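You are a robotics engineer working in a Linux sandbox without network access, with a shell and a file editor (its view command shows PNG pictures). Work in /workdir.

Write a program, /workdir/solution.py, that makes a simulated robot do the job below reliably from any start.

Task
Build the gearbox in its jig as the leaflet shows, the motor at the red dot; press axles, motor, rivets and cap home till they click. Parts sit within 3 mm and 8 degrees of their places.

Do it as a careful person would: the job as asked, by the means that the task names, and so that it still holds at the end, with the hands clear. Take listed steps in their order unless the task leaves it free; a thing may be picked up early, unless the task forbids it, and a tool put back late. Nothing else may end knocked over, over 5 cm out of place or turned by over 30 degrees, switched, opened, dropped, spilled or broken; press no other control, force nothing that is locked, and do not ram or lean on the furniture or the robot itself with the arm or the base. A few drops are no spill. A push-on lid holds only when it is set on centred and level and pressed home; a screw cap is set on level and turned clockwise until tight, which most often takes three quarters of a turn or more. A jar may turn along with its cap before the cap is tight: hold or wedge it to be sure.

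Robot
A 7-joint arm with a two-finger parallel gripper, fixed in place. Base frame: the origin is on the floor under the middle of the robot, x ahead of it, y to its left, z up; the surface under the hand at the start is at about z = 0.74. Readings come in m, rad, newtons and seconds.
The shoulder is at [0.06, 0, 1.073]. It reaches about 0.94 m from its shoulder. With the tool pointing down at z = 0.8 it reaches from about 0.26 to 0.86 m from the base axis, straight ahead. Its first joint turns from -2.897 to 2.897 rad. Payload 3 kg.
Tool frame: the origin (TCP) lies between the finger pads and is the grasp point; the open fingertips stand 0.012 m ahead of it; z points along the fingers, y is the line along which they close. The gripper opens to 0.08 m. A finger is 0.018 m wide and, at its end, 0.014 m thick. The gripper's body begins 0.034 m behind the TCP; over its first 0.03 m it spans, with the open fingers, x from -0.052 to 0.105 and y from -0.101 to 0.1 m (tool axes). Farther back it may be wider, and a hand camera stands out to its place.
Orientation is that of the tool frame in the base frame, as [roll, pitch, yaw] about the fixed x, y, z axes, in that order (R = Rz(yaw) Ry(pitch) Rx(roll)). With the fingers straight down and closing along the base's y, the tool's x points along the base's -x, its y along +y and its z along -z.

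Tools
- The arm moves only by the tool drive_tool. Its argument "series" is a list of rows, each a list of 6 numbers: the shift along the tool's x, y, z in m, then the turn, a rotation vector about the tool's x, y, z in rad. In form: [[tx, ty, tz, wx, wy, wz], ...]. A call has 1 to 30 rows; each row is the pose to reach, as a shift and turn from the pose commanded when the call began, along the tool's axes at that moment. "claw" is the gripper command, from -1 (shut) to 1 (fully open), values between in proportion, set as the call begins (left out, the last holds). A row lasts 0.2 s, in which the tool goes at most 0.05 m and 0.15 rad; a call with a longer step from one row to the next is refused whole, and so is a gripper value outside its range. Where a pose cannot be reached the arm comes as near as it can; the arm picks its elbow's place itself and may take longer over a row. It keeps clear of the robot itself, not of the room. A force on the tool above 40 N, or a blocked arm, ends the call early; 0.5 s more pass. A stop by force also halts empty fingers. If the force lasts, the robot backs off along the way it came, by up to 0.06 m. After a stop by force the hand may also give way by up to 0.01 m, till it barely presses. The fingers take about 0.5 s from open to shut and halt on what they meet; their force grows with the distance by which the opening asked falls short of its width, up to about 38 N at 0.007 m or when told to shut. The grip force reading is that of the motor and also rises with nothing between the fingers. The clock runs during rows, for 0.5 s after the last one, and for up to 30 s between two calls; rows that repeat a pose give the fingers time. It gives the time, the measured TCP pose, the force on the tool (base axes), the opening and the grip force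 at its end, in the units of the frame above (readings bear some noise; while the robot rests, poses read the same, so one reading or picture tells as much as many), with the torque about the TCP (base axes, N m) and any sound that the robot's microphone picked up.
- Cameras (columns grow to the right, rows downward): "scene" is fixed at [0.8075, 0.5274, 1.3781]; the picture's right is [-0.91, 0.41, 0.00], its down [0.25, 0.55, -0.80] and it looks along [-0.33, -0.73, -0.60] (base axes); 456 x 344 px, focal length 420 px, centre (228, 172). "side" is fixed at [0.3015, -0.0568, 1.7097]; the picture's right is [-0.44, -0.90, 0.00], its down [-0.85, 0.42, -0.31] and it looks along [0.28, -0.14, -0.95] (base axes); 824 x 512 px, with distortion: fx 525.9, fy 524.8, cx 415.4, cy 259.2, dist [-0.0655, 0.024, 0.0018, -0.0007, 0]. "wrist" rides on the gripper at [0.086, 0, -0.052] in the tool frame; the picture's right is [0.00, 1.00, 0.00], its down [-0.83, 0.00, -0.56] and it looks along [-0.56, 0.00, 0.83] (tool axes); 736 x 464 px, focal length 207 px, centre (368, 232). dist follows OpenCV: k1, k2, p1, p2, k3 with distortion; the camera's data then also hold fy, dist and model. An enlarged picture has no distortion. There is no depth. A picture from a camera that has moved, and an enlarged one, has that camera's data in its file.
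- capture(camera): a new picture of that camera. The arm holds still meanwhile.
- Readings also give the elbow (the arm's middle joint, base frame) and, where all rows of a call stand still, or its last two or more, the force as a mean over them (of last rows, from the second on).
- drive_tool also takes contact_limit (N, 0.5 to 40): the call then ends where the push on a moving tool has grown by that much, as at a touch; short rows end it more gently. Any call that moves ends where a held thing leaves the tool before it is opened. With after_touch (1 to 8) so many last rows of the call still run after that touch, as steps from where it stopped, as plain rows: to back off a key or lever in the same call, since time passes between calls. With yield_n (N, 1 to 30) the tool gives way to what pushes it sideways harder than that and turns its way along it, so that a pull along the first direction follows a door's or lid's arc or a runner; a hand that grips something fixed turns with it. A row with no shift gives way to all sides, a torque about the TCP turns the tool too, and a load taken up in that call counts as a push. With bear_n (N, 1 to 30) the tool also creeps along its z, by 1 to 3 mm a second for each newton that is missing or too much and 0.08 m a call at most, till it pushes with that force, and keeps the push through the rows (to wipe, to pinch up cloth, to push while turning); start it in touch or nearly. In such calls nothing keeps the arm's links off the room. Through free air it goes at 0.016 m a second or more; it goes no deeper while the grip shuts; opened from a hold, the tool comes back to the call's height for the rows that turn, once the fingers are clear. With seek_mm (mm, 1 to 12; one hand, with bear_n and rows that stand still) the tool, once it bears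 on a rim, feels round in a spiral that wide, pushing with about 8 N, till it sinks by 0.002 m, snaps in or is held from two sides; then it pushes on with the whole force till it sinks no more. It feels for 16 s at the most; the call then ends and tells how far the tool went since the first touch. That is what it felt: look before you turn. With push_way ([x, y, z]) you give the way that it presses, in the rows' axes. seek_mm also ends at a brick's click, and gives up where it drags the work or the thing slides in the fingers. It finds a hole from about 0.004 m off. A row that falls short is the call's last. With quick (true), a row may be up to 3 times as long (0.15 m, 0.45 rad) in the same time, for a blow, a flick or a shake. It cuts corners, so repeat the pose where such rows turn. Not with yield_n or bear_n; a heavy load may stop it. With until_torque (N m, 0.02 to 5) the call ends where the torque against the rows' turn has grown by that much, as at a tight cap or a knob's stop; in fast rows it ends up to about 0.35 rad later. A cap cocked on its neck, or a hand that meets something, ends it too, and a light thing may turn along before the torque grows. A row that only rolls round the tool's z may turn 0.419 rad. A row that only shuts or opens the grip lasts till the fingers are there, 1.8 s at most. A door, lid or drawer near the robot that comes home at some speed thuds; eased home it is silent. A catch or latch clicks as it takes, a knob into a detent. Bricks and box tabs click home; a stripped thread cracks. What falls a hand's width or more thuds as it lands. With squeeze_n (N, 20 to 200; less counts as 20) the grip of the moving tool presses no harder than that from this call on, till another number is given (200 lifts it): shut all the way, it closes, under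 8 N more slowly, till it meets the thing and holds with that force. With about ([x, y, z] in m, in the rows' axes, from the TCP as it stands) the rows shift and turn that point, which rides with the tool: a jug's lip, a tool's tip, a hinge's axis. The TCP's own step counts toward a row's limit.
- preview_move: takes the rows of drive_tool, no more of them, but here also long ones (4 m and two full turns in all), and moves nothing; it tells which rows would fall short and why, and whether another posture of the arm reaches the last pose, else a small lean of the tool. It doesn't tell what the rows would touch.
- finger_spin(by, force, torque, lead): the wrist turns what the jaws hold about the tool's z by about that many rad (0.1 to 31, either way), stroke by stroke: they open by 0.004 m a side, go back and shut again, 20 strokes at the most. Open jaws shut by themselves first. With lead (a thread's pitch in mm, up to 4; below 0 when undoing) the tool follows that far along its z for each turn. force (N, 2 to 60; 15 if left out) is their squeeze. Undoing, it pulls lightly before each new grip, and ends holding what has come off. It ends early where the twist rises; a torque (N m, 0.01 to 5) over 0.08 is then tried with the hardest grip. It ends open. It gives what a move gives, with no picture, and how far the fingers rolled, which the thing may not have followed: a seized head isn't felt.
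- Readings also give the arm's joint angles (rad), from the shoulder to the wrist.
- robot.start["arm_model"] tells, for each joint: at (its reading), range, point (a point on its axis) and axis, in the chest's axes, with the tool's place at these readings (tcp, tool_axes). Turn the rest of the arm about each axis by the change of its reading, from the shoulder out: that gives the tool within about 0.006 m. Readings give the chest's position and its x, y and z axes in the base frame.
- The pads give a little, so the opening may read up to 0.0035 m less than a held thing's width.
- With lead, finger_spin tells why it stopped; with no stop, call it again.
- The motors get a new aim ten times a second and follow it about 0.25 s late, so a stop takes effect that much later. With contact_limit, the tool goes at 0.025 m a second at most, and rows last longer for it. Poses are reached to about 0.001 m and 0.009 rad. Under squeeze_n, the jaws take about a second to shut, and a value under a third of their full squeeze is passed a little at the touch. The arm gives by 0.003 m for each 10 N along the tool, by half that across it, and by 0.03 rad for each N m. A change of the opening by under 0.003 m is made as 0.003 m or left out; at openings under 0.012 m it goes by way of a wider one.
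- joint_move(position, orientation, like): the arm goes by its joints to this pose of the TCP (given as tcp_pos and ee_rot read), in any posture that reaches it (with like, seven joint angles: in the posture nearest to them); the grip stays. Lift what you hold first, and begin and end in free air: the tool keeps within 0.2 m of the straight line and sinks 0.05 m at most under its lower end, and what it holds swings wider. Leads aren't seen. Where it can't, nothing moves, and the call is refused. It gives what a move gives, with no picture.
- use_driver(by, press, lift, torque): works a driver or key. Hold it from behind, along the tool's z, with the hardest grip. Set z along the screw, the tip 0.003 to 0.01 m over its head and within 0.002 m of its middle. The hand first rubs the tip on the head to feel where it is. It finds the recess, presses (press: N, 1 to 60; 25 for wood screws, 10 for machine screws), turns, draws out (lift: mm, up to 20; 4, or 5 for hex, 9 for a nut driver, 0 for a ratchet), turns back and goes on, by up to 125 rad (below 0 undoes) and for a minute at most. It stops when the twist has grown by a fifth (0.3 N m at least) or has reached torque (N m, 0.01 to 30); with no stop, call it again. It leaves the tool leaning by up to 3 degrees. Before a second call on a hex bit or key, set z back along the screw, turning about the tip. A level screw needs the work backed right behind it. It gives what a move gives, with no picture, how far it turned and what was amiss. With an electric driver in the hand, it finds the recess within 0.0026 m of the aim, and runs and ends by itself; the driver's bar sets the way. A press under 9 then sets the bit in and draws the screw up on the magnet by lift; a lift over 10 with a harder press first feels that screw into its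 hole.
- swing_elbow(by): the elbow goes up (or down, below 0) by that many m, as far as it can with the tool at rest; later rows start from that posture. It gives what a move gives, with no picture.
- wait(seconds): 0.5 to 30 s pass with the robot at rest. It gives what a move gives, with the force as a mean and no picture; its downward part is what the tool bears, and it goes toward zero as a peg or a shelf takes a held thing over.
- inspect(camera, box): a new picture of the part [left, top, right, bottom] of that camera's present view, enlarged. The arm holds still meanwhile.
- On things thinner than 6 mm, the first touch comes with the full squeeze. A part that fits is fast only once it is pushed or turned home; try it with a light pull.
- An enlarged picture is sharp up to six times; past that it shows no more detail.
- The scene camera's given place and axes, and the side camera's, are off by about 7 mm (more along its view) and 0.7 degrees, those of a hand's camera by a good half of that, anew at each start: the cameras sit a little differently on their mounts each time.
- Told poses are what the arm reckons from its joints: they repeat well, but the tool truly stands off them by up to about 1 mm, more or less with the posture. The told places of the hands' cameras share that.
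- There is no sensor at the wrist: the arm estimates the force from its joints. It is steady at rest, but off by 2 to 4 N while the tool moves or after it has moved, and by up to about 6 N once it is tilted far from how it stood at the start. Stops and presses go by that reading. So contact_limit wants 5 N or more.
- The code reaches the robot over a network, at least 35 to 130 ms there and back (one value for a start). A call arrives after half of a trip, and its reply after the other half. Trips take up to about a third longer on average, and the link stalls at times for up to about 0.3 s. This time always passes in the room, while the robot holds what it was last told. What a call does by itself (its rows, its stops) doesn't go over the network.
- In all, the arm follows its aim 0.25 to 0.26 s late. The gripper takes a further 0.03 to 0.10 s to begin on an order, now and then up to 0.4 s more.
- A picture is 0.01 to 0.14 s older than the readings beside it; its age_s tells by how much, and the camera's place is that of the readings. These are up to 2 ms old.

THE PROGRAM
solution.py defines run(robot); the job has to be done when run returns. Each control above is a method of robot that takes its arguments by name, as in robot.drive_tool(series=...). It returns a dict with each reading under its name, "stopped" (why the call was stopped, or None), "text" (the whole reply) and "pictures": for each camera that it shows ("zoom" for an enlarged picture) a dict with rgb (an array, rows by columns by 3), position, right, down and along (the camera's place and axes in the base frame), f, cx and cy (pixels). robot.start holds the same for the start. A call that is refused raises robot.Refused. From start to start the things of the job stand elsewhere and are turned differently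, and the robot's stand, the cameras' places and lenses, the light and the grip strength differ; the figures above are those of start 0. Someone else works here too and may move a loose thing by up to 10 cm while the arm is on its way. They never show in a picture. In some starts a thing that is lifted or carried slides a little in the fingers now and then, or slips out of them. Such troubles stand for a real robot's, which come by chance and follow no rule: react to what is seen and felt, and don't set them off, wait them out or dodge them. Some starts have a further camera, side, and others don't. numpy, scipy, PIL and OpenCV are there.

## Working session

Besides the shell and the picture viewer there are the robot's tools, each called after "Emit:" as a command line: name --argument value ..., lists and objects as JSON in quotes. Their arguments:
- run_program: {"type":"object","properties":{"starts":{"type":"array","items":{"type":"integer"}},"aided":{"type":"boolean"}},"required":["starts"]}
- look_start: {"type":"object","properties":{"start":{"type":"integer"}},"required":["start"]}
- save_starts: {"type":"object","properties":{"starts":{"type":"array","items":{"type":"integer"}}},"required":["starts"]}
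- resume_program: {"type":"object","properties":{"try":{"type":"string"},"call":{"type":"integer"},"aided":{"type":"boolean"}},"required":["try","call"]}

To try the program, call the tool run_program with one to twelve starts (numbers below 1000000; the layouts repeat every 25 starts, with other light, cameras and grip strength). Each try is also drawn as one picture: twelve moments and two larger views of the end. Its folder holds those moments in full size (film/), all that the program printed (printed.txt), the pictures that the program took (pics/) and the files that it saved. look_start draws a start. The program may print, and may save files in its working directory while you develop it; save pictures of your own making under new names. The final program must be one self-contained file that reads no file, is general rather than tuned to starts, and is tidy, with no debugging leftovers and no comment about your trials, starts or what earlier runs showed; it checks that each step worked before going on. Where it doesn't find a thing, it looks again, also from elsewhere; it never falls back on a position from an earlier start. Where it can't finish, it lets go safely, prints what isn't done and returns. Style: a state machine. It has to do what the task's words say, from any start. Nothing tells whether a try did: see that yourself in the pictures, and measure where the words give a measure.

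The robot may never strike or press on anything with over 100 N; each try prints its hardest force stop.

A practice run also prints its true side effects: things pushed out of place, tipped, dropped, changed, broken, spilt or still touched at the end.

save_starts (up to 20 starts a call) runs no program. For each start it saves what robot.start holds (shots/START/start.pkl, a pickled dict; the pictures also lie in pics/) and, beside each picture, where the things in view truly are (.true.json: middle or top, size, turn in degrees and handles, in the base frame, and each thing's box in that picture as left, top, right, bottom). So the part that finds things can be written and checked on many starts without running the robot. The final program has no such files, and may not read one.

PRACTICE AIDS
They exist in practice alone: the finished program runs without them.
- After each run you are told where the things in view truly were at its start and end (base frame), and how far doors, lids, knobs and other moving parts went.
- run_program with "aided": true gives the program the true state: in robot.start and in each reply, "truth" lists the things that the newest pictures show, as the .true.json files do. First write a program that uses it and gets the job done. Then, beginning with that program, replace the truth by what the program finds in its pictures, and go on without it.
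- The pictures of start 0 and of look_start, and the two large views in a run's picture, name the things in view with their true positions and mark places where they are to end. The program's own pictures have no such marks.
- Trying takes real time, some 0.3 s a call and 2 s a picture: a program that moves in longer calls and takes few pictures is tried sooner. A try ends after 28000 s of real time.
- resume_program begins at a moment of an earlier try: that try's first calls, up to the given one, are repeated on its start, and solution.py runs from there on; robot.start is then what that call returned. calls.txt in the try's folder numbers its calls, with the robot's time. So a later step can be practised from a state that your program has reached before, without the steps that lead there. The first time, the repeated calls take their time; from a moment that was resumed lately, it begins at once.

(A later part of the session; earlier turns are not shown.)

```bash
cd /workdir && cat src/d_view.py src/b_shape.py
```

```text
# ---------------------------------------------------------------- pictures and model fitting

# The usual ln(red / green), ln(blue / green) and brightness of each colour, then how widely each varies.
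COLOURS = (
    ("mat", -0.83, -0.10, 65, 0.22, 0.13, 0.55),
    ("mat", -0.42, -0.10, 75, 0.13, 0.08, 0.40),
    ("beige", 0.11, -0.26, 130, 0.07, 0.08, 0.42),
    ("beige", 0.15, -0.32, 55, 0.08, 0.09, 0.35),
    ("pale", 0.02, -0.08, 160, 0.07, 0.07, 0.40),
    ("dark", 0.0, -0.03, 38, 0.15, 0.11, 0.42),
    ("sky", -0.27, 0.11, 144, 0.08, 0.07, 0.35),
    ("orange", 0.73, -1.15, 170, 0.17, 0.35, 0.50),
    ("red", 1.15, -0.10, 150, 0.35, 0.17, 0.50),
    ("yellow", 0.18, -1.35, 165, 0.09, 0.35, 0.45),
    ("brass", 0.25, -0.75, 140, 0.08, 0.20, 0.50),
    ("blue", -0.55, 0.59, 130, 0.20, 0.18, 0.50),
    ("green", -0.88, -0.68, 95, 0.25, 0.16, 0.45))
BOARD_RGB = (160, 144, 113)
TABLE = 0.74


def chroma(rgb):
    """Logarithms of red and of blue over green, and the brightness."""
    logs = np.log(rgb.astype(np.float32) + 4)
    return logs[..., 0] - logs[..., 1], logs[..., 2] - logs[..., 1], rgb.max(-1)


def fill_hull(image, pixels, value=1):
    outline = cv2.convexHull(np.round(np.clip(pixels, -1e4, 1e4) * 16).astype(np.int32))
    cv2.fillConvexPoly(image, outline, value, shift=4)


def disc(radius):
    return cv2.getStructuringElement(cv2.MORPH_ELLIPSE, (2 * round(radius) + 1,) * 2)


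class View:
    """One picture with the camera that took it."""

    def __init__(self, picture):
        self.rgb = picture["rgb"]
        self.size = self.rgb.shape[1::-1]
        self.f = picture["f"]
        self.centre = np.array([picture["cx"], picture["cy"]]) - 0.5
        axes = np.column_stack([picture["right"], picture["down"], picture["along"]])
        self.told = pose(picture["position"], Rotation.from_matrix(axes).as_matrix())
        self.pose = self.told
        self.hand = []
        self.gains = np.ones(3, np.float32)
        self.weight = np.float32(1)     # how much each pixel counts in the search for parts

    @cached_property
    def light(self):
        return cv2.GaussianBlur((self.rgb.astype(np.float32) / 255) ** 2.2, (0, 0), 0.7)

    @cached_property
    def labels(self):
        red, blue, bright = chroma(cv2.GaussianBlur(self.rgb.astype(np.float32), (0, 0), 0.9) * self.gains)
        level = np.log(bright + 1)
        return np.argmin([((red - r) / dr) ** 2 + ((blue - b) / db) ** 2 + ((level - math.log(v)) / dv) ** 2
                          + 2 * math.log(dr * db * dv) for _, r, b, v, dr, db, dv in COLOURS], 0).astype(np.uint8)

    @cached_property
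    def thin(self):
        """Where something as thin as an axle shows: as a pale streak, and in whatever colour it mirrors."""
        width = self.f * 3 * MM * -self.pose[2, 2] / (self.eye[2] - TABLE)
        level = np.uint8(70 * np.log(cv2.GaussianBlur(self.rgb.astype(np.float32), (0, 0), width / 12) / 8 + 1))
        contrast = cv2.absdiff(level, cv2.medianBlur(level, 2 * round(2 * width) + 1)).max(2)
        contrast = np.float32(cv2.morphologyEx(contrast, cv2.MORPH_CLOSE, disc(width / 4)))
        streak = cv2.morphologyEx(self.mask("pale"), cv2.MORPH_TOPHAT, np.ones((round(2 * width),) * 2))
        return streak, np.clip(contrast / 10 - 0.6, 0, 1)

    def mask(self, *colours):
        return np.array([row[0] in colours for row in COLOURS], np.float32)[self.labels]

    def covered(self, blocks, grow=1, counted=itertools.repeat(True)):
        """Which pixels some convex blocks cover; one that is not counted hides those before it in the list."""
        image = np.zeros(self.size[::-1], np.uint8)
        for block, value in zip(blocks, counted):
            if ((block - self.eye) @ self.pose[:3, 2]).min() > 5 * MM:
                fill_hull(image, self.project(block), int(value))
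        return cv2.dilate(image, disc(grow)) > 0

    def outlined(self, things, margin):
        """Which pixels lie within a margin (m) of the edges of some things."""
        image = np.zeros(self.size[::-1], np.uint8)
        for thing in things:
            covers = [other.solid for other in things if other.kind.length and other is not thing]
            points, pixels, _ = seen_edges(self, *thing.solid, covers, hand=False)
            for pixel, far in zip(pixels.round().astype(int), np.linalg.norm(apply(thing.pose, points) - self.eye, axis=1)):
                cv2.circle(image, pixel, round(self.f * margin / far + 0.5), 1, -1)
        return image > 0

    @property
    def eye(self):
        return self.pose[:3, 3]

    def pixels(self, in_camera):
        return self.f * in_camera[..., :2] / np.maximum(in_camera[..., 2:], 1e-4) + self.centre

    def project(self, points):
        return self.pixels(apply(inv(self.pose), points))

    def rays(self, pixels):
        flat = (np.asarray(pixels, float) - self.centre) / self.f
        return np.concatenate([flat, np.ones_like(flat[..., :1])], -1) @ self.pose[:3, :3].T

    def on_level(self, pixels, z):
        rays = self.rays(pixels)
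        return self.eye + rays * ((z - self.eye[2]) / np.minimum(rays[..., 2:], -1e-3))

    def holds(self, pixels, margin=2):
        return ((pixels > margin) & (pixels < np.array(self.size) - 1 - margin)).all(-1)

    def unchanged(self, earlier, z):
        """Which pixels look as they did in an earlier view from the same place."""
        pixels = np.dstack(np.meshgrid(*map(np.arange, self.size)))
        then = sample(earlier.light, earlier.project(self.on_level(pixels, z)))
        then *= np.median(self.light[::4, ::4] / (then[::4, ::4] + 1e-4), axis=(0, 1))
        least, most = cv2.erode(then, disc(2)) / 1.25 - 0.004, cv2.dilate(then, disc(2)) * 1.25 + 0.004
        return cv2.dilate(cv2.erode(np.uint8(((self.light > least) & (self.light < most)).all(-1)), disc(5)), disc(4)) > 0


def sample(image, pixels):
    pixels = np.ascontiguousarray(pixels, np.float32)
    return cv2.remap(image, pixels[..., 0], pixels[..., 1], cv2.INTER_LINEAR, borderMode=cv2.BORDER_REPLICATE)


def seen_edges(view, shape, T, others=(), camera=None, hand=True):
    """The edge points of a shape at T that a view shows, with their pixels and their normals there."""
    camera = view.pose if camera is None else camera
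    eye = apply(inv(T), camera[:3, 3])
    points, tangents = shape.edges(eye)
    to_camera = inv(camera) @ T
    pixels = view.pixels(apply(to_camera, points))
    keep = view.holds(pixels, 4) & ~shape.hides(points, eye)
    for other, place in itertools.chain(view.hand if hand else (), others):
        relative = inv(place) @ T
        keep[keep] = ~other.hides(apply(relative, points[keep]), apply(relative, eye), 0.2 * MM)
    points, pixels = points[keep], pixels[keep]
    along = view.pixels(apply(to_camera, points + 1e-4 * tangents[keep])) - pixels
    length = np.linalg.norm(along, axis=1)
    keep = length > 0.25 * 1e-4 * view.f / np.linalg.norm(eye - points, axis=1)
    return points[keep], pixels[keep], (along / length[:, None])[keep][:, ::-1] * (1, -1)


def edge_peaks(view, pixels, normals, reach, count=4):
    """The strongest edges along each normal: their offsets in pixels, and their strengths from 0 to 1."""
    step = max(0.5, reach / 24)
    offsets = np.arange(-math.ceil(reach / step) - 2, math.ceil(reach / step) + 3) * step
    line = pixels[:, None] + offsets[None, :, None] * normals[:, None]
    across = (normals[:, ::-1] * (1, -1))[:, None]
    colour = sum(sample(view.light, line + side * across) for side in (-2, -1, 0, 1, 2)) / 5
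    colour = cv2.GaussianBlur(colour, (5, 1), 0.9)
    change = np.linalg.norm(colour[:, 2:] - colour[:, :-2], axis=2) / min(step, 1.0)
    level = colour[:, 1:-1].mean(2) + 1e-4
    relative = change / (2.2 * (level + 0.08 * level ** 0.55))
    left, middle, right = change[:, :-2], change[:, 1:-1], change[:, 2:]
    height = np.where((middle >= left) & (middle > right), relative[:, 1:-1], 0)
    best = np.argsort(-height, axis=1)[:, :count]
    left, middle, right, height = (np.take_along_axis(a, best, 1) for a in (left, middle, right, height))
    shift = 0.5 * (left - right) / np.minimum(left - 2 * middle + right, -1e-6)
    floor = 0.035 + 1.5 * np.percentile(relative, 25)
    strength = height ** 3 / (height ** 3 + floor ** 3) * (0.7 + 0.3 * height / (height.max(1, keepdims=True) + 1e-6))
    return offsets[best + 2] + np.clip(shift, -1, 1) * step, strength


def fit_edges(scene, start, spread, widths):
    """Fits parameters so that model edges meet picture edges.

    scene(x) lists (view, shape, pose, others, camera pose); start and spread are the prior; widths are
    the search widths in mm, round by round. Returns the parameters and the share of edges that were met.
    """
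    x = np.array(start, float)
    spread = np.asarray(spread, float)
    met = 0.0
    for width in widths:
        items = scene(x)
        probes = [scene(x + 1e-5 * e) for e in np.eye(len(x))]
        groups = []
        for k, (view, shape, T, others, camera) in enumerate(items):
            points, pixels, normals = seen_edges(view, shape, T, others, camera)
            if len(points) < 4:
                continue
            scale = view.f * MM / np.median(apply(inv(camera) @ T, points)[:, 2])
            sigma = max(width * scale, 1.0)
            slopes = [((view.pixels(apply(inv(p[k][4]) @ p[k][2], points)) - pixels) * normals).sum(1) / 1e-5
                      for p in probes]
            groups.append((np.column_stack(slopes), *edge_peaks(view, pixels, normals, 2.5 * sigma),
                           np.full(len(points), sigma)))
        if not groups:
            return x, 0.0
        J, peaks, strength, sigma = (np.concatenate(g) for g in zip(*groups))
        step = np.zeros(len(x))
        for _ in range(4):
            miss = peaks - (J @ step)[:, None]
            likely = strength * np.exp(-0.5 * (miss / sigma[:, None]) ** 2)
            weights = likely / (likely.sum(1, keepdims=True) + 0.25)
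            total = weights.sum(1) / sigma ** 2
            A = J.T @ (J * total[:, None]) + np.diag(spread ** -2.0)
            b = J.T @ ((weights * peaks).sum(1) / sigma ** 2) + (start - x) / spread ** 2
            step = np.linalg.solve(A, b)
        x = x + step
        met = float(likely.max(1).mean())
    return x, met


def fit_pose(views, kind, T, spread, widths, others=(), axes=np.eye(3)):
    """Fits a thing's pose; spread is the prior in mm and degrees, along and about the axes.

    How large a thing looks tells its distance only to a hundredth, so a lone camera may move along its view.
    A gear's teeth are fitted too, but how they stand is no part of its pose.
    """
    centre = at(T, z=kind.height / 2)
    spread = np.r_[np.array(spread[:3]) * MM, np.array(spread[3:]) * DEG,
                   0.01 if len(views) == 1 else 1e-6, 5 * DEG if kind.toothed else 1e-6]

    def placed(x):
        return pose(centre + axes @ x[:3], rot(axes @ x[3:6])) @ moved(T, -centre)

    def scene(x):
        return [(v, kind.toothed or kind.shape, placed(x) @ flat_pose(0, 0, 0, x[7]), others,
                 moved(v.pose, x[6] * (centre - v.eye))) for v in views]

    x, met = max((fit_edges(scene, np.r_[np.zeros(7), phase * DEG], spread, widths)
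                  for phase in np.arange(0, max(kind.pitch, 1), 3.34)), key=second)
    return placed(x), met
# ---------------------------------------------------------------- solids

def circle(count):
    angles = np.arange(count) * 2 * math.pi / count
    return np.column_stack([np.cos(angles), np.sin(angles), 0 * angles])


class Shape:
    """A rigid body made of upright cones and prisms. Sizes are given in mm and kept in m."""

    def __init__(self, spacing=1.5, *colours):
        self.spacing = spacing * MM
        self.brush = colours
        self.colours = []
        self.cones = []
        self.prisms = []
        self.outlines = []
        self.blocks = []
        self.points = np.zeros((0, 3))
        self.tangents = np.zeros((0, 3))

    def paint(self, *colours):
        """Sets the colours in which the next blocks may show."""
        self.brush = colours
        return self

    def _block(self, corners):
        self.blocks.append(np.array(corners) * MM)
        self.colours.append(self.brush)

    def _add(self, points, tangents):
        self.points = np.vstack([self.points, points])
        self.tangents = np.vstack([self.tangents, tangents])
        return self

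    def ring(self, r, z, x=0.0, y=0.0):
        radial = circle(max(12, int(2 * math.pi * r * MM / self.spacing)))
        return self._add((radial * r + (x, y, z)) * MM, np.cross(EZ, radial))

    def line(self, a, b):
        a, b = np.array(a) * MM, np.array(b) * MM
        n = max(1, int(distance(a, b) / self.spacing))
        t = (np.arange(n)[:, None] + 0.5) / n
        return self._add(a + t * (b - a), np.tile(unit(b - a), (n, 1)))

    def cone(self, r, z0, z1, x=0.0, y=0.0, r1=None, rims=(True, True), outline=True):
        r1 = r if r1 is None else r1
        self.cones.append(np.array([x, y, r, r1, z0, z1]) * MM)
        if outline:
            self.outlines.append((*self.cones[-1], 1.0))
        self._block(np.vstack([circle(20) * r + (x, y, z0), circle(20) * r1 + (x, y, z1)]))
        for drawn, radius, z in zip(rims, (r, r1), (z0, z1)):
            if drawn:
                self.ring(radius, z, x, y)
        return self

    def prism(self, corners, z0, z1, rims=(True, True), uprights=None):
        """Corners run counter-clockwise; uprights lists those whose upright edge shows."""
        corners = np.array(corners, float)
        following = np.roll(corners, -1, axis=0)
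        normals = unit(np.column_stack([following[:, 1] - corners[:, 1], corners[:, 0] - following[:, 0]]))
        normals = np.vstack([np.column_stack([normals, 0 * normals[:, 0]]), -EZ, EZ])
        offsets = np.r_[(normals[:-2, :2] * corners).sum(1), -z0, z1] * MM
        self.prisms.append((normals, offsets))
        self._block([(*corner, z) for z in (z0, z1) for corner in corners])
        for i, (a, b) in enumerate(zip(corners, following)):
            for drawn, z in zip(rims, (z0, z1)):
                if drawn:
                    self.line((*a, z), (*b, z))
            if uprights is None or i in uprights:
                self.line((*a, z0), (*a, z1))
        return self

    def box(self, xs, ys, zs, **options):
        (x0, x1), (y0, y1) = sorted(xs), sorted(ys)
        return self.prism([(x0, y0), (x1, y0), (x1, y1), (x0, y1)], *zs, **options)

    def barrel(self, r, half, z0, z1, rims=(True, True)):
        """A cylinder with two flats, at x = half and x = -half."""
        angles = np.linspace(-1, 1, 9) * math.asin(half / r)
        side = np.column_stack([-np.sin(angles), np.cos(angles)]) * r
        self.outlines.append((0.0, 0.0, r * MM, r * MM, z0 * MM, z1 * MM, half / r))
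        return self.prism(np.vstack([side, -side]), z0, z1, rims, uprights=(0, 8, 9, 17))

    def teeth(self, count, z0, z1, phase=0.0):
        """A gear of module 1: its solid core, the top edges of its teeth and the feet of their tips."""
        r = count / 2
        flank = [(r - 1.25, 0.8 + count / 180), (r, 0.78), (r + 1, 0.35)]
        tooth = [(x, -y, 0) for x, y in flank] + [(x, y, 0) for x, y in flank[::-1]]
        corners = [rot(EZ * 2 * math.pi * (i + phase) / count) @ corner for i in range(count) for corner in tooth]
        for i, (a, b) in enumerate(zip(corners, corners[1:] + corners[:1])):
            for z in (z0, z1) if i % 6 == 2 and z0 == 0 else (z1,):
                self.line(a + z * EZ, b + z * EZ)
        return self.cone(r - 1.25, z0, z1, rims=(False, False), outline=False)

    def include(self, other, shift=(0, 0, 0), rims=True):
        """Adds another body, shifted by some mm."""
        x, y, z = shift = np.array(shift) * MM
        self.cones += [cone + (x, y, 0, 0, z, z) for cone in other.cones]
        self.outlines += [np.add(outline, (x, y, 0, 0, z, z, 0)) for outline in other.outlines]
        self.prisms += [(normals, offsets + normals @ shift) for normals, offsets in other.prisms]
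        return self._add(other.points + shift, other.tangents) if rims else self

    @cached_property
    def corners(self):
        return np.vstack(self.blocks)

    def edges(self, eye):
        """Points and tangents of all edges, with the cones' outlines as seen from eye."""
        points, tangents = [self.points], [self.tangents]
        for x, y, r0, r1, z0, z1, widest in self.outlines:
            away = math.hypot(eye[0] - x, eye[1] - y)
            cosine = (r0 + (r1 - r0) * (eye[2] - z0) / (z1 - z0)) / max(away, 1e-9)
            if abs(cosine) > 0.97:
                continue
            n = max(1, int((z1 - z0) / self.spacing))
            t = (np.arange(n)[:, None] + 0.5) / n
            for side in (-1, 1):
                radial = direction(math.atan2(eye[1] - y, eye[0] - x) + side * math.acos(cosine))
                a, b = radial * r0 + (x, y, z0), radial * r1 + (x, y, z1)
                if abs(radial[0]) <= widest:
                    points.append(a + t * (b - a))
                    tangents.append(np.tile(unit(b - a), (n, 1)))
        return np.vstack(points), np.vstack(tangents)

    def hides(self, points, eye, grow=-0.15 * MM):
        """Which of the points this body hides from eye."""
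        ray = eye - points
        hidden = np.zeros(len(points), bool)
        rise = np.where(np.abs(ray[:, 2]) < 1e-9, 1e-9, ray[:, 2])
        for x, y, r0, r1, z0, z1 in self.cones:
            ta, tb = (z0 - grow - points[:, 2]) / rise, (z1 + grow - points[:, 2]) / rise
            lo, hi = np.maximum(np.minimum(ta, tb), 0), np.minimum(np.maximum(ta, tb), 1)
            start = points[:, :2] - (x, y)
            nearest = -(start * ray[:, :2]).sum(1) / ((ray[:, :2] ** 2).sum(1) + 1e-12)
            t = np.clip(nearest, lo, np.maximum(lo, hi))
            radius = r0 + (r1 - r0) * np.clip((points[:, 2] + t * rise - z0) / (z1 - z0), 0, 1)
            hidden |= (lo < hi) & (np.linalg.norm(start + t[:, None] * ray[:, :2], axis=1) < radius + grow)
        for normals, offsets in self.prisms:
            speed = ray @ normals.T
            speed[np.abs(speed) < 1e-12] = 1e-12
            t = (offsets + grow - points @ normals.T) / speed
            lo = np.where(speed < 0, t, 0).max(1).clip(0)
            hidden |= lo < np.where(speed > 0, t, 1).min(1).clip(None, 1)
        return hidden
```

```bash
cd /workdir && cat src/i_bench.py
```

```text
# ---------------------------------------------------------------- the leaflet's steps and the bench

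@dataclass(eq=False)
class Step:
    kind: Kind
    seat: tuple             # in mm from the middle of the case's underside
    entry: float            # the part is guided over so many mm above its seat
    lifts: tuple = (0,)     # the heights above its seat at which it may be let go
    clicks: bool = False


AXLE_TOP = 37
STEPS = [
    Step(CASE, (0, 0, 0), 6),
    *(Step(AXLE, (x, 0, 4), top - 4, clicks=True) for x, top in zip(AXLE_X, BOSS_TOPS)),
    *(Step(GEAR, (x, 0, top), AXLE_TOP - top, (30 - top, 31.5 - top)) for x, top in zip(AXLE_X[:3], BOSS_TOPS)),
    Step(OUTPUT, (AXLE_X[3], 0, BOSS_TOPS[3]), AXLE_TOP - BOSS_TOPS[3], (7.5, 9)),
    Step(MOTOR, (MOTOR_X, 0, 8.75), 9, (0, 2, 4, 5.5), clicks=True),
    *(Step(kind, (x, 0, top + 7.5), AXLE_TOP - top - 7.5, (23 - top, 24.5 - top)) for kind, x, top in zip(SLEEVES, AXLE_X, BOSS_TOPS)),
    Step(PLATE, (0, 0, 34), 21),
    *(Step(RIVET, (x, y, 28), 9, (0, 2, 4), clicks=True) for x, y in POSTS),
    Step(ROLLER, (AXLE_X[3], 0, 37), 18, (0, 3, 6)),
    Step(CAP, (AXLE_X[3], 0, 49), 6, (0, 2), clicks=True)]

# What holds a part upright on the board: the places, the height of the part's underside, the guided depth.
HOLDERS = {AXLE: (AXLE_CUPS, 6, 11), RIVET: (RIVET_CUPS, 9, 9), MOTOR: ([MOTOR_RING], 10, 7)}
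UPSIDE_DOWN = pose(R=DOWN)
RAKE = 80 * MM          # how far a part is drawn out of a corner
SHOVE = 60 * MM         # how far it is pushed away from what keeps the fingers off
SLIDE = 1.5 * MM        # how far the fingers may slide down a part that they press home
FAR = 0.79              # beyond this reach the hand has to lean
# Where a part may lie in the tool's x and z (mm) to be looked at, and what each choice costs.
LOOKS = ((45, 75, 0.1), (10, 80, 0.0), (-35, 85, 0.6), (-80, 110, 1.5), (10, 135, 2.0), (-80, 155, 3.0))


@dataclass(eq=False)
class Goal:
    """A place to bring a part to, with all the poses in which it may be let go there."""
    name: str
    seat: np.ndarray
    entry: float
    poses: np.ndarray
    costs: np.ndarray
    ends: np.ndarray = None     # for raking, where it is drawn to from each pose


def alike_poses(kind, T, count=24):
    """The poses that a part cannot be told apart in."""
    turns = list(spins(np.zeros(3), count if kind.round else 2 if kind is MOTOR else 1))
    flips = [np.eye(4), pose(EZ * kind.height * MM, rot(EX * math.pi))][:1 + kind.flips]
    return [T @ turn @ flip for flip in flips for turn in turns]


def plain_goal(name, T):
    T = moved(T, 0.5 * MM * EZ)
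    return Goal(name, T, 0.0, T[None], np.zeros(1))


def guided_goal(name, kind, seat, entry, lifts, cost):
    rows = [(moved(T, EZ * lift * MM), cost + 0.2 * (lift - lifts[0])) for lift in lifts for T in alike_poses(kind, seat)]
    return Goal(name, seat, entry * MM, *map(np.array, zip(*rows)))


class Bench:
    """What is known of where everything is."""

    def __init__(self, joints, board, jig):
        self.joints, self.board, self.jig = joints, board, jig
        self.field = board.pose     # the frame in which the bench is searched
        self.fixtures = {BOARD: board, JIG: jig}
        self.loose = []
        self.spares = {}        # for each kind, the next likeliest places of a part
        self.built = {}         # the part of each step that is done
        self.failed = []        # poses that the tool did not get to, or that were of no use
        self.clutter = None

    @property
    def floor(self):
        return self.field[2, 3]

    def things(self, but=None):
        return [thing for thing in [*self.fixtures.values(), *self.built.values(), *self.loose] if thing is not but]

    def missing(self):
        """How many parts of each kind are nowhere to be seen."""
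        return Counter(step.kind for step in STEPS if step not in self.built) - Counter(part.kind for part in self.loose)

    def carries(self, part, slack, but=None):
        """Whether the bench or a known thing lies close under a part."""
        corners = np.vstack(part.blocks)
        low, high = corners.min(0) - slack, corners.max(0) + slack
        blocks = [block for thing in self.things(but) for block in thing.blocks]
        return low[2] < self.floor or any((block.max(0) > low).all() and (block.min(0) < high).all() for block in blocks)

    def seat(self, step):
        return self.jig.pose @ pose(np.add(step.seat, (0, 0, JIG_TOP)) * MM)

    def register(self, views, fixture):
        """What makes told poses true near the jig or the board, in the posture of these views."""
        whole = near = fixture.kind.shape
        if fixture is self.jig and STEPS[0] in self.built:
            near = Shape()
            for step in self.built:
                near.include(step.kind.shape, np.add(step.seat, (0, 0, JIG_TOP)), rims=not step.kind.toothed)
            whole = Shape().include(near).include(whole)
        solids = [part.solid for part in self.loose if distance(part.middle, fixture.middle) < 0.2]

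        def error(x):
            return fixture.pose @ flat_pose(*x) @ inv(fixture.pose)

        x = np.zeros(4)
        for shape, spread, widths in ((whole, (1.5, 1.5, 0.5, 0.3), (2, 1.3, 0.8, 0.5)),
                                      (near, (0.4, 0.4, 0.1, 0.3), (0.5, 0.35, 0.25))):
            x, met = fit_edges(lambda x: [(v, shape, fixture.pose, solids, error(x) @ v.pose) for v in views],
                               x, np.array(spread) * (MM, MM, MM, DEG), widths)
        return error(x) if met > 0.25 else np.eye(4), met

    def follow_board(self, views):
        """Finds the loose board anew; where it has been moved, what lies on it has gone along."""
        before, halves = self.board.pose, BOARD.shape.corners.max(0)[:2]
        _, rough = spot_board(views, self.field, (-260, 260), (-200, 200), 3, 2)
        rough[2, 3] = self.floor
        T, met = fit_pose(views, BOARD, rough, (5, 5, 0.01, 0.01, 0.01, 2), (4, 2.5, 1.5, 1))
        if met > 0.4 and max(distance(at(T, x), at(before, x)) for x in (-150, 150)) > 2.5 * MM:
            self.board.pose = T
            for part in self.loose:
                if (np.abs(apply(inv(before), part.middle)[:2]) < halves).all():
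                    part.pose = T @ inv(before) @ part.pose

    def map_clutter(self, views, least=16):
        self.clutter = Clutter(views, self.field, self.things(), least, self.clutter)

    def on_jig(self, part):
        return (np.abs(apply(inv(self.jig.pose), part.middle)[:2]) < np.array([76, 42]) * MM + min(part.kind.radius, 0.03) / 2).all()

    def undo(self, step):
        """Counts a step as not done, and with it those whose parts keep the hand from its part."""
        for later in STEPS[STEPS.index(step):]:
            on_its_axis = later.seat[:2] == step.seat[:2] and later.kind is not GEAR
            covers = later.seat[0] >= step.seat[0] if step.kind is GEAR else on_its_axis
            if (covers or later.kind is PLATE) and later in self.built:
                self.loose.append(self.built.pop(later))

    def topmost(self):
        """The last step built whose part lifts off: it has not clicked, and it is not the gear under the motor."""
        captive = any(step.kind is MOTOR for step in self.built) and next(step for step in STEPS if step.kind is GEAR)
        return next((step for step in STEPS[:0:-1] if step in self.built and not step.clicks and step is not captive), None)

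    def relief(self, things, centre, half, cell, margins):
        origin = centre[:2] - half * MM
        points = grid(flat_pose(*origin, 0, 0), (0, 2 * half), (0, 2 * half), cell)
        heights = np.zeros(points.shape[:2], np.float32)
        for block in sorted((block for thing in things for block in thing.blocks), key=lambda b: b[:, 2].max()):
            fill_hull(heights, (block[:, :2] - origin) / (cell * MM), float(block[:, 2].max()))
        return Relief(np.maximum(heights, self.clutter.at(points) + np.float32(self.floor)), origin, cell * MM, margins)

    def overview(self, but=None):
        return self.relief(self.things(but), at(self.field, -100, -130), 640, 4, (6, 14))

    def site(self, centre, part, lying_there=True, reach=50):
        guards = [Thing(GUARD, axle.pose) for step, axle in self.built.items()
                  if step.kind is AXLE and distance(axle.middle[:2], centre[:2]) > 12 * MM]
        near = self.relief(self.things(part) + guards, centre, reach + part.kind.radius / MM, 0.5, (0.6, 1.5, 3))
        return Site(self.joints, near, self.overview(None if lying_there else part), self.failed)

    def free_spot(self, part=None):
        """An open place on the mat that the arm reaches with ease, away from where a part lies now."""
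        relief = self.overview()
        heights = relief.maps[0]
        room = cv2.distanceTransform(np.uint8(heights < self.floor + MM), cv2.DIST_L2, 5) * relief.cell
        points = np.dstack([*np.meshgrid(*[o + np.arange(len(heights)) * relief.cell for o in relief.origin]), 0 * heights + self.floor])
        reach = np.linalg.norm((points - self.joints.shoulder)[..., :2], axis=2)
        wanted = 0.085 + (part.kind.radius if part else 0) / 2
        score = np.minimum(room, wanted) - np.maximum(np.abs(reach - 0.52) - 0.06, 0)
        score -= 0.03 * np.linalg.norm(points - self.jig.pose[:3, 3], axis=2)
        return points[np.unravel_index(score.argmax(), score.shape)]

    def open_goal(self, name, part, turns, costs, lifts=(0.5,)):
        """Poses on a free spot, for some turns of the part."""
        spot, rows = self.free_spot(part), []
        for (R, cost), lift in itertools.product(zip(turns, costs), lifts):
            T = about_middle(part.kind, spot, R)
            rise = self.floor + lift * MM - apply(T, part.kind.shape.corners)[:, 2].min()
            rows.append((moved(T, EZ * rise), cost + 0.15 * lift))
        return Goal(name, pose(spot), 0.0, *map(np.array, zip(*rows)))

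    def goals(self, part, step, used):
        """Where a part may go next, best first: its seat, or a place from which that is easier to reach."""
        kind, tilt = part.kind, tilt_of(part.pose)
        tilt = min(tilt, math.pi - tilt) if kind.flips else tilt
        if step:
            cost = 5.0 * (tilt > 25 * DEG and kind not in (RIVET, MOTOR) and used["upright"] + used["holder"] < 3)
            yield guided_goal("seat", kind, self.seat(step), step.entry, step.lifts, cost)
        if kind in HOLDERS:
            yield from self.holder_goals(part, 3.0 + 3 * used["holder"])
        else:
            for share, cost in ((0, 3.0), (0.3, 3.5), (0.6, 5.0), (0.9, 7.0)):
                if not share or share * kind.tipping < tilt and not kind.length:
                    yield self.tilted_goal("upright", part, share * kind.tipping, cost + 3 * used["upright"])
        if not kind.length and kind is not GEAR and tilt > 40 * DEG:
            for angle, cost in ((90, 5.0), (105, 6.0)) if tilt > 140 * DEG else ((90, 9.0),):
                yield self.tilted_goal("lying", part, angle * DEG, cost + 4 * used["lying"])

    def holder_goals(self, part, cost):
        """The free holders of a part's kind that are nearest to the jig."""
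        places, height, entry = HOLDERS[part.kind]
        seats = [self.board.pose @ pose(np.r_[place, height] * MM) for place in places]
        seats = [T for T in seats if all(distance(other.middle[:2], T[:2, 3]) > 0.012 + other.kind.radius / 2
                                         for other in self.loose if not other.kind.length)]
        for T in sorted(seats, key=lambda T: distance(T[:3, 3], self.jig.pose[:3, 3]))[:2]:
            yield guided_goal("holder", replace(part.kind, flats=False), T, entry, (0, 2, 4), cost)

    def tilted_goal(self, name, part, tilt, cost):
        """A free spot, with the part tilted by an angle; a lying part is best left across the arm's reach."""
        outward = direction(self.joints.bearing(self.free_spot(part)))
        ends = [T[:3, :3] for T in alike_poses(part.kind, np.eye(4), 1)][::1 + (part.kind is MOTOR)]
        turns = [rot(EZ * angle * DEG) @ rot(EY * side * tilt) @ end
                 for angle in range(0, 360, 30 if tilt else 15) for side in (SIDES if tilt else (1,)) for end in ends]
        costs = [cost + 3 * abs(R[:, 2] @ outward) * (name == "lying") for R in turns]
        return self.open_goal(name, part, turns, costs, (0.5, 4, 12, 28) if tilt else (0.5, 3))

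    def plan(self, part, step, used):
        """The next move for a part, or None where the hand has no room to take it."""
        site = self.site(part.middle, part)
        ways, best = [grasps for grasps in ways_to_take(part.kind, part.pose, site) if grasps], None
        for goal in self.goals(part, step, used) if ways else ():
            if not best or goal.costs.min() + min(grasps[0].cost for grasps in ways) < best.cost:
                best = self.plan_onward(part, ways, goal, best)
        for slant in (0, 8, -8, 15, -15, 20, -20):
            if not best and slant == 8 and self.reach(part) > FAR - 0.05:
                best = self.plan_rake(part)
            if not best or best.cost > 16 and not slant:
                ways += rough_ways(part.kind, part.pose, site, slant)
                best = self.plan_onward(part, ways, self.aside_goal(part, 11.0 + 6 * used["aside"]), best)
        return best

    def reach(self, part):
        return distance(part.middle[:2], self.joints.shoulder[:2])

    def holds_on(self, part, shift=np.zeros(3)):
        """In how many ways the hand has room to take a part squarely where it lies, or some way from there."""
        return sum(map(len, ways_to_take(part.kind, moved(part.pose, shift), self.site(part.middle + shift, part))))

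    def cornered(self, part):
        return self.reach(part) > FAR or not self.holds_on(part)

    def neighbours(self, part):
        """The loose parts that may keep the fingers from a part, nearest first."""
        outline = cv2.convexHull(np.float32(np.vstack(part.blocks)[:, :2] / MM))
        gaps = {other: min(-cv2.pointPolygonTest(outline, corner[:2] / MM, True) for corner in np.vstack(other.blocks))
                for other in self.loose if other is not part}
        return sorted((other for other in gaps if gaps[other] < 36), key=gaps.get)

    def loose_plate(self):
        return next((part for part in self.loose if part.kind is PLATE), None)

    def rake_goals(self, part, plate, end, stuck):
        """One end of the plate slopes down behind a part and draws it toward the robot, best to where it can be taken.

        In the big hole the part follows the plate; at a plain edge it mostly goes the way that the edge faces.
        """
        corners, inward = np.vstack(part.blocks), -direction(self.joints.bearing(part.middle))
        drawn = [thing for thing in self.loose if thing is plate or distance(thing.middle, part.middle) < 0.06]
        before, after = (self.relief(things, part.middle, 220, 1, (2,))
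                         for things in (self.things(part), [thing for thing in self.things() if thing not in drawn]))
        outline = np.array([(x, y, 0) for x in range(-68, 69, 4) for y in range(-27, 28, 6)]) * MM
        yaws = [yaw for yaw in np.arange(0, 360, 5) * DEG if direction(yaw) @ inward > 0.5]
        rows = []
        for yaw, slope, offset in itertools.product(yaws, (22, 28, 35, 42, 50), (0, -4, 4, -12, 12)):
            back, caught = direction(yaw), end < 0 and abs(offset) < 5
            foot = part.middle + back * (((corners - part.middle) @ back).min() - 4 * MM) + np.cross(EZ, back) * offset * MM
            foot[2] = corners[:, 2].min() + 1.5 * MM
            T = pose(foot, rot(EZ * yaw) @ rot(-EY * slope * DEG)) @ flat_pose(68 * MM, 0, 0, math.pi * (end > 0))
            for swerve in np.arange(-40, 41, 10) * DEG:
                way, course = direction(yaw + swerve), direction(yaw + swerve * (1 if caught else 0.3))
                lead = np.ptp(corners[:, 2]) / math.tan(slope * DEG) / (way @ back)
                if before.room(apply(T, outline) - way * lead)[0] < 0:
                    continue
                steps = np.arange(-lead, RAKE, 4 * MM)[:, None, None]
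                free = np.minimum(after.room(apply(T, outline) + steps * way)[0],
                                  after.room(corners + 1.5 * MM * EZ + (steps + lead / 2).clip(0) * course)[0]) > 0
                drag = steps[np.argmin(np.r_[free, False]) - 1].item()
                if drag > 20 * MM and free[0]:
                    cost = 6 * (1 - course @ inward) + 4 * (1 - drag / RAKE) + ((slope - 40) / 15) ** 2 + abs(offset) / 8
                    cost += (1 if caught else 3) * (0.5 + (swerve / 0.5) ** 2) + stuck(*np.round(course * drag / (8 * MM)))
                    rows.append((moved(T, -way * lead), cost, moved(T, way * drag)))
        rows.sort(key=second)
        return [Goal("rake", part.pose, 0.0, *map(np.array, zip(*rows[i:i + 200]))) for i in range(0, len(rows), 200)]

    def plan_rake(self, part):
        """How to take the plate, as long as it is loose, and draw a small part out of its corner with it.

        Where that works only with the plate lying the other way round, the move is to turn it.
        """
        plate, best = self.loose_plate(), None
        if not plate or part.kind.length:
            return None
        here, there = self.site(plate.middle, plate), self.site(part.middle, plate, False, 160)
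        stuck = cache(lambda *cell: 7 / (1 + self.holds_on(part, np.array(cell) * 8 * MM) / 15))
        goals = [(end, goal) for end in SIDES for goal in self.rake_goals(part, plate, end, stuck)]
        for T in (plate.pose, plate.pose @ flat_pose(0, 0, 0, math.pi)):
            ways = list(ways_to_take(PLATE, T, here))
            for end, goal in goals:
                far_holds = [[grasp for grasp in way if end * (inv(grasp.part) @ grasp.tool)[0, 3] < -20 * MM] for way in ways]
                best = cheapest_move(far_holds, goal, there, best)
            if best and T is plate.pose:
                return best
        return best and cheapest_move(ways_to_take(PLATE, plate.pose, here), plain_goal("turn", T), here)

    def plan_shove(self, part):
        """How the shut fingers can push a part into the open: from behind, or the plate by a corner in its big hole."""
        points, fingers = apply(part.pose, part.kind.shape.points), finger_points(0, 0)
        ground, heights = points[:, 2].min() + 1.5 * MM, points[:, 2] - points[:, 2].min()
        site = self.site(part.middle, part, reach=120)
        relief = self.relief(self.things(part), part.middle, 200, 1, (0.5, 8, 15, 22, 30))
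        steps = np.linspace(0, SHOVE, 7)
        styles = [(30, slant, slant / 3) for slant in (-14, 14)] if part.kind is PLATE else \
            list(itertools.product((15, 30, 45), (0,), (0, -7, 7, -13, 13)))
        moves = []
        for yaw, flip, (lean, slant, aside) in itertools.product(np.arange(0, 360, 15) * DEG, (0, math.pi), styles):
            way, left = direction(yaw), direction(yaw + math.pi / 2)
            R = rot(left * lean * DEG) @ rot(-way * slant * DEG) @ tool_axes(yaw + flip)
            tips = fingers @ R.T
            edge = tips[tips[:, 2] < tips[:, 2].min() + 0.1 * MM].mean(0)
            behind = ((points - part.middle) @ way - heights * math.tan(lean * DEG)).min() - 2 * MM
            place = at(part.pose, MOTOR_X, z=1.5) if slant else np.r_[(part.middle + way * behind)[:2], ground]
            tool = pose(place - 0.3 * MM * EZ - edge - left * aside * MM, R)
            cost = site.rate(np.array([moved(tool, step * way) for step in steps]), fingers).max() + abs(aside) / 5
            cost += 3 * sum(relief.room(points + step * way + 1.5 * MM * EZ)[0] < 0 for step in steps)
            cost += 2 * sum(room < 0 for room in relief.room(points + SHOVE * way + np.outer(1.5 * MM - heights, EZ)))
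            moves.append(Grasp(cost, tool, part.pose, 0.0, end=moved(tool, SHOVE * way)))
        return min((move for move in moves if np.isfinite(move.cost)), key=lambda move: move.cost, default=None)

    def plan_pour(self, case):
        """How to take the case and tip it over a free spot, the motor's cradle uppermost."""
        ways = list(ways_to_take(CASE, case.pose, self.site(case.middle, case)))
        slopes = list(itertools.product(range(0, 360, 15), (115, 125, 135)))
        turns = [rot(EZ * yaw * DEG) @ rot(EY * tilt * DEG) for yaw, tilt in slopes]
        goal = self.open_goal("pour", case, turns, [(135 - tilt) / 4 for _, tilt in slopes], (3, 15, 30))
        return cheapest_move(ways, goal, replace(self.site(goal.seat[:3, 3], case, False), most_tilt=90 * DEG))

    def aside_goal(self, part, cost=0.0):
        """A free spot, with the part leaning as it does now."""
        turns = [rot(EZ * angle * DEG) @ part.pose[:3, :3] for angle in range(0, 360, 15)]
        return self.open_goal("aside", part, turns, [cost] * len(turns), (1.5, 10, 20, 35))

    def plan_onward(self, part, ways, goal, best=None):
        site = self.site(goal.seat[:3, 3], part, False, 50 if goal.ends is None else 160)
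        return cheapest_move(ways, goal, site, best)

    def plan_push(self, part, step):
        """An upright grasp with which to bring home a part that is in its guide already."""
        short = max(part.middle[2] - at(self.seat(step), z=part.kind.height / 2)[2], 0.0)
        up = EZ * (short + SLIDE)
        ways = ways_to_take(part.kind, moved(part.pose, -up), self.site(part.middle, part))
        best = min(itertools.chain(*ways), key=lambda grasp: grasp.cost + 4 * tilt_of(grasp.tool @ UPSIDE_DOWN), default=None)
        if not best:
            return None
        home = moved(best.part, EZ * SLIDE)
        return replace(best, tool=moved(best.tool, up), part=moved(best.part, up), spot=home,
                       goal=Goal("home", home, step.entry * MM, None, None))

    def look_poses(self, part, eyes, avoid):
        """Two poses of the tool, turned alike, from which the camera sees a part well."""
        centre, scale = part.middle, 1.6 if part.kind.length else 1.0
        bearing = self.joints.bearing(centre)
        pairs, costs = [], []
        for yaw, lean, (x, z, cost) in itertools.product(np.arange(12) * 30 * DEG + bearing, (0, 15, 30), LOOKS):
            R = tool_axes(yaw, direction(bearing - math.pi / 2) * lean * DEG)
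            pairs.append([pose(centre - R @ (x, 45 * side, z) * MM * scale, R) for side in SIDES])
            cost += 2 * abs(R[:, 1] @ part.pose[:3, 2]) * (part.kind is AXLE)
            costs.append(cost + sum(max(0.0, 1.2 - distance(eyes.camera(pairs[-1][0])[:3, 3], old) / 0.1) for old in avoid))
        pairs = np.array(pairs)
        costs = costs + Site(self.joints, None, self.overview(), self.failed).rate(pairs, finger_points(0, 80), aloft=True).mean(1)
        points = apply(part.pose, part.kind.shape.corners[::3]) * 0.8 + centre * 0.2
        others = [thing for thing in self.things(part) if distance(thing.middle, centre) < thing.kind.radius + 0.05]
        best = np.argsort(costs)[:40]
        for i in best:
            for T in pairs[i]:
                eye = eyes.camera(T)[:3, 3]
                sight = np.linspace(centre, eye, 30)[None, 2:]
                costs[i] += 2 * np.mean(sum(thing.hides(points, eye) for thing in others) > 0)
                costs[i] += 2 * (self.clutter.at(sight) + self.floor > sight[..., 2]).any()
        i = min(best, key=lambda i: costs[i])
        return list(pairs[i]) if np.isfinite(costs[i]) else []
```

```bash
cd /workdir && cat src/c_models.py; cat dev/t29.py; cat dev/t108.py; cat dev/rp.py
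```

```text
# ---------------------------------------------------------------- the kit (sizes in mm)

AXLE_X = (-30, -6, 18, 42)
BOSS_TOPS = (10, 14, 18, 22)
POSTS = ((-60.5, -21), (-60.5, 21), (60.5, -21), (60.5, 21))
MOTOR_X = -53
AXLE_CUPS = [(-126 + 36 * i, -58) for i in range(4)]
RIVET_CUPS = [(18 + 36 * i, -58) for i in range(4)]
GEAR_PEGS = [(-125 + 50 * i, 55) for i in range(4)]
MOTOR_RING = (-125, -2)
JIG_TOP = 8
RED_DOT = (-82.7, 0, JIG_TOP)
LEAFLET_LEAN = 28 * DEG
SIDES = (-1, 1)
TOP_ONLY, BOTTOM_ONLY, NO_RIMS = (False, True), (True, False), (False, False)
MIRROR = ("pale", "beige", "mat", "dark")


def board_shape():
    shape = Shape(2.0, "beige").box((-155, 155), (-85, 85), (0, 6))
    for place in AXLE_CUPS:
        shape.cone(5.5, 6, 17, *place).ring(2.36, 17, *place)
    for place in RIVET_CUPS:
        shape.cone(4.4, 6, 18, *place).ring(2.4, 18, *place)
    for place in GEAR_PEGS:
        shape.cone(5.8, 6, 14, *place)
    return shape.paint("beige", "dark").cone(9.4, 6, 17, *MOTOR_RING).ring(6.4, 17, *MOTOR_RING)


def jig_shape():
    shape = Shape(2.0, "pale").box((-87.5, 87.5), (-45.5, 45.5), (0, 8))
    shape.paint("red").cone(4, 7, 8, RED_DOT[0], rims=TOP_ONLY, outline=False).paint("dark", "pale")
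    for x, y in itertools.product(SIDES, SIDES):
        for chamfer, zs, rims in ((0, (8, 12), BOTTOM_ONLY), (2, (12, 14), TOP_ONLY)):
            shape.box((54.4 * x, 75.4 * x), ((27.4 + chamfer) * y, 34.4 * y), zs, rims=rims)
            shape.box(((68.4 + chamfer) * x, 75.4 * x), (13.4 * y, 34.4 * y), zs, rims=rims)
    return shape


def case_shape():
    shape = Shape(1.5, "dark").box((-68, 68), (-27, 27), (0, 4))
    shape.box((65.2, 68), (-16, 16), (4, 14), rims=TOP_ONLY)
    shape.box((-64.7, -61), (-10.3, 10.3), (4, 25), rims=TOP_ONLY, uprights=())
    for side in SIDES:
        shape.box((-55, 55), (24.2 * side, 27 * side), (4, 14), rims=TOP_ONLY)
        shape.box((-61, -48), (10.3 * side, 13 * side), (4, 25), rims=TOP_ONLY)
    for place in POSTS:
        shape.cone(5.5, 4, 34, *place).ring(3.1, 34, *place)
    for x, top in zip(AXLE_X, BOSS_TOPS):
        shape.cone(4.1, 4, top, x).ring(2.45, top, x)
    return shape


def plate_shape():
    shape = Shape(1.5, "sky").box((-68, 68), (-27, 27), (0, 3)).ring(11.63, 3, -52).ring(4.76, 3, AXLE_X[3])
    for place in POSTS:
        shape.ring(2.36, 3, *place)
    for x in AXLE_X[:3]:
        shape.ring(2.03, 3, x)
    return shape


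def rest_shape():
    shape = Shape(1.5, "beige").box((-48, 48), (-8, 8), (0, 9))
    for side in SIDES:
        shape.box((30.5 * side, 38.5 * side), (-32, 32), (0, 9))
    return shape


def wheel_shape(colour):
    return Shape(0.8, colour).cone(16.75, 0, 3, outline=False).cone(19, 0, 3, outline=False)


def with_shaft(shape):
    return shape.cone(3.9, 3, 27).cone(2.5, 27, 33)


def axle_shape():
    shape = Shape(0.6, "pale", "thin").cone(0.8, 0, 0.7, r1=1.5).cone(1.5, 32.3, 33, r1=0.8)
    return shape.paint(*MIRROR).cone(1.5, 0.7, 32.3, rims=NO_RIMS)


def motor_shape():
    shape = Shape(0.7, "pale").barrel(10.1, 7.2, 26.7, 31.7).cone(3, 31.7, 33.3)
    for side in SIDES:
        for x in SIDES:
            shape.line((x, 6 * side, 31.9), (x, 6 * side, 34.7))
    shape.paint(*MIRROR).barrel(10.1, 7.2, 7.2, 26.7, rims=BOTTOM_ONLY)
    return shape.paint("brass", "yellow").cone(5.6, 0, 4.9, rims=NO_RIMS)


def rivet_shape():
    shape = Shape(0.5, "dark").cone(1.05, 0, 0.8, r1=1.85, rims=BOTTOM_ONLY).cone(1.85, 0.8, 9, rims=NO_RIMS)
    return shape.cone(4.95, 9, 15).cone(4.95, 15, 16, r1=3.95, rims=TOP_ONLY)


@dataclass(eq=False)
class Kind:
    """A sort of thing. Its z points up in the gearbox, from its underside."""
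    name: str
    shape: Shape
    height: float = 0.0
    width: float = 0.0      # between the pads
    band: tuple = ()        # the stretch of z that the pads may hold
    length: float = 0.0     # of the flat sides that the pads hold; 0 for a small part
    shelf: float = 0.0      # the top of a wheel that the fingers must stay above
    flips: bool = False     # alike at both ends
    flats: bool = False     # a small part that is not round
    glint: tuple = ()       # the pale streak on a mirror-like part that lies: its x upward, half its width, its ends
    toothed: Shape = None   # a gear's shape with its teeth
    pitch: float = 0.0      # the turn in degrees after which the teeth repeat

    @property
    def round(self):
        return not self.length and not self.flats

    @property
    def tipping(self):
        """The tilt from which it still falls back onto its underside."""
        return math.atan2(self.shape.corners[:, 0].max() / MM, self.height / (5 if self.shelf else 2))

    @cached_property
    def radius(self):
        """Of the ball about its middle that holds it, in m."""
        return float(np.linalg.norm(self.shape.corners - EZ * self.height / 2 * MM, axis=1).max())


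@dataclass(eq=False)
class Thing:
    kind: Kind
    pose: np.ndarray
    score: float = 1.0      # how sure it is that it is there

    @property
    def middle(self):
        return at(self.pose, z=self.kind.height / 2)

    @property
    def solid(self):
        return self.kind.shape, self.pose

    @property
    def blocks(self):
        return [apply(self.pose, block) for block in self.kind.shape.blocks]

    def hides(self, points, eye):
        return self.kind.shape.hides(apply(inv(self.pose), points), apply(inv(self.pose), eye))


def sleeve(colour, height):
    shape = Shape(0.5, colour).cone(5, 0, height).ring(2.7, 0).ring(2.7, height)
    return Kind(colour + " sleeve", shape, height, 9.6, (0, height), flips=True)


BOARD, JIG, REST = Kind("board", board_shape()), Kind("jig", jig_shape()), Kind("plate rest", rest_shape())
POT = Kind("grease pot", Shape(1.5, "pale", "dark").cone(21, 0, 32, rims=BOTTOM_ONLY).paint("yellow").cone(22, 32, 42), 42)
CASE = Kind("case", case_shape(), 34, 54, (1, 14), length=110)
POST = Kind("post", Shape().cone(5.5, 25, 34), 34, 11, (25, 34), shelf=25)
PLATE = Kind("plate", plate_shape(), 3, 54, (0, 3), length=136)
AXLE = Kind("axle", axle_shape(), 33, 3, (1, 32), flips=True, glint=(0, 1.2, 1, 32))
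GUARD = Kind("room round an axle", Shape().cone(3, 0, 34.5))
GEAR = Kind("white gear", wheel_shape("pale").cone(4.75, 3, 7.5, outline=False).ring(7, 7.5).ring(1.7, 7.5),
            7.5, 10.5, (3, 7.5), shelf=3, toothed=Shape(0.8).teeth(36, 0, 3, 0.5).teeth(12, 3, 7.5).ring(1.7, 7.5), pitch=30)
OUTPUT = Kind("output gear", with_shaft(wheel_shape("orange")), 33, 7.8, (3, 27), shelf=3,
              toothed=with_shaft(Shape(0.8).teeth(36, 0, 3)), pitch=10)
WHEEL = Kind("wheel", GEAR.shape, 7.5, 35, (0, 3))
MOTOR = Kind("motor", motor_shape(), 32, 20, (8, 31.5), flats=True, glint=(7.2, 6.5, 7.5, 26.7))
SLEEVES = [sleeve("red", 16), sleeve("yellow", 12), sleeve("blue", 8)]
RIVET = Kind("rivet", rivet_shape(), 16, 9.5, (9, 16))
ROLLER = Kind("roller", Shape(0.8, "dark").cone(10.9, 0, 12).ring(4.6, 0).ring(4.6, 12), 12, 21, (0, 12), flips=True)
CAP = Kind("cap", Shape(0.6, "green").cone(7, 0, 8).cone(7, 8, 9, r1=6, rims=TOP_ONLY).ring(2.7, 0), 9, 14, (0, 8.5))

# A finger, with x outward from its pad and y toward its tip: what it hides, and the edges that show best.
FINGER = Shape().box((0, 14.5), (-6.5, 11.5), (-9, 9)).prism([(8, -6), (12, -40), (28, -40), (28, -20), (15, -5)], -11, 11)
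PALM = Shape().box((-53, 22), (-104, 104), (-100, -34))


from dims import *
def locates(pattern,kinds):
    for d in sorted(glob.glob('/workdir/runs/'+pattern)):
        run=os.path.basename(d)
        for l in open(d+'/trace.txt'):
            m=re.match(r'\[(\d+)\] LOCATE->\w+ (.*?) b=',l)
            if m and any(k in m[2] for k in kinds):
                job,st,robot=at_call(run,int(m[1]),'LOCATE'); ks=pics_after(robot,robot.n,2)
                if len(ks)==2: yield run,int(m[1]),job,[view_at(job,robot,k) for k in ks]
if __name__=='__main__':
    ims=[]
    for run,n,job,vs in locates(sys.argv[1],sys.argv[2:]):
        p=job.part; t=time.time(); sol._quiet[0]+=1; sc,T=ib(p.kind,p.middle,vs,job.bench.things(p),job.bench.floor,p.pose); sol._quiet[0]-=1
        print(run,n,f'{sc:.2f} tilt {tilt_of(T)/DEG:.0f} yz {T[2,1]:.2f} low {(apply(T,p.kind.shape.corners)[:,2].min()-job.bench.floor)/MM:.1f} {time.time()-t:.1f}s')
        v=vs[0]; im=draw(v,p.kind,T,sc,[],''); c=v.project(at(T,z=p.kind.height/2)); r=int(v.f*1.25*p.kind.radius/distance(v.eye,p.middle))
        im=cv2.resize(cv2.getRectSubPix(im,(2*r,2*r),tuple(map(float,c))),(320,320)); cv2.putText(im,f'{run[9:]}:{n} {sc:.2f}',(5,20),0,0.6,(0,255,255),2); ims.append(im)
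    tile(ims,5)
"lists every LOCATE of an axle that is not in a cup or seat"
from rp import *
from an import rows
import re
out=[]
for d in sorted(glob.glob('/workdir/runs/0[2-5]*')):
    try: R=rows(d)
    except Exception: continue
    for i,(n,a,b,s,sub) in enumerate(R):
        if a in('LOCATE','VERIFY') and s.startswith('axle') and 'seat[' not in s and any('identify' in l for l in sub):
            p=[float(x) for x in re.search(r'b=\[(.*?)\]',s)[1].split()]
            if abs(p[1]+58)<3 and min(abs(p[0]+126-36*k) for k in range(4))<3 and 18<p[2]<27: continue
            if not os.path.exists(f'{d}/snaps/{n:04d}_{a}.pkl') or not glob.glob(d+'/pics/*'): continue
            out.append((d.split('/')[-1],n,a,float(re.search(r'score=(\S+)',' '.join(sub))[1]),np.round(p).astype(int).tolist()))
pickle.dump(out,open('/tmp/axl.pkl','wb')); print(len(out)); 
from collections import Counter; print(Counter(o[0] for o in out))
"offline replay: job,state,robot = at_call('015_start0', n) loads the last snapshot at or before call n"
from mt import *
import sol,glob,os,time,truth
from sol import _LOG,snap_load,traced
class Replay:
    class Refused(Exception): pass
    def __init__(s,d,n):
        s.d,s.n,s.t=d,n,0; s.log=pickle.load(open(d+'/log.pkl','rb'))
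        ks=[k for k in sorted(s.log) if s.log[k][0]=='inspect']; fs=sorted(glob.glob(d+'/pics/*_zoom.png'),key=lambda f:int(os.path.basename(f).split('_')[0])); s.files=dict(zip(ks[::-1],fs[::-1])) if len(fs)>len(ks) else dict(zip(ks,fs))
        if os.path.exists(d+'/start.pkl'): s.start=pickle.load(open(d+'/start.pkl','rb'))
    def reply(s,n):
        name,kw,r=s.log[n]; r=dict(r)
        if r.get('pictures'): r['pictures']={c:{**p,'rgb':cv2.imread(s.files[n])[:,:,::-1].copy()} for c,p in r['pictures'].items()}
        return name,r
    def __getattr__(s,name):
        def call(**kw):
            while True:
                s.n+=1; nm,r=s.reply(s.n)
                if nm==name: s.t=r.get('time',s.t); return r
                if name=='drive_tool':
                    s.n-=1; return s.reply(max(k for k in s.log if k<=s.n and s.log[k][0]==name))[1]
        return call
def folder(run): return sorted(glob.glob(f'/workdir/runs/*{run}'))[-1]
def at_call(run,n,state=None):
    d=folder(run); fs=[f for f in sorted(glob.glob(d+'/snaps/*.pkl'),key=os.path.getmtime) if int(os.path.basename(f)[:4])<=n and (not state or state in f)]
    f=fs[-1]; robot=Replay(d,int(os.path.basename(f)[:4])); job=snap_load(f,robot)
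    return job,State[os.path.basename(f)[5:-4]],robot
def view_at(job,robot,n):
    "the picture of call n with the job's calibration"
    job.arm.reading=robot.reply(max(k for k in robot.log if k<=n and robot.log[k][0]=='drive_tool'))[1]
    v=job.eyes.adopt(View(robot.reply(n)[1]['pictures']['zoom']))
    return job.bench.clutter.mark(v) if job.bench else v
def pics_after(robot,n,count): return [k for k in sorted(robot.log) if k>n and robot.log[k][0]=='inspect'][:count]
def show_log():
    print('\n'.join(_LOG)); _LOG.clear()
```

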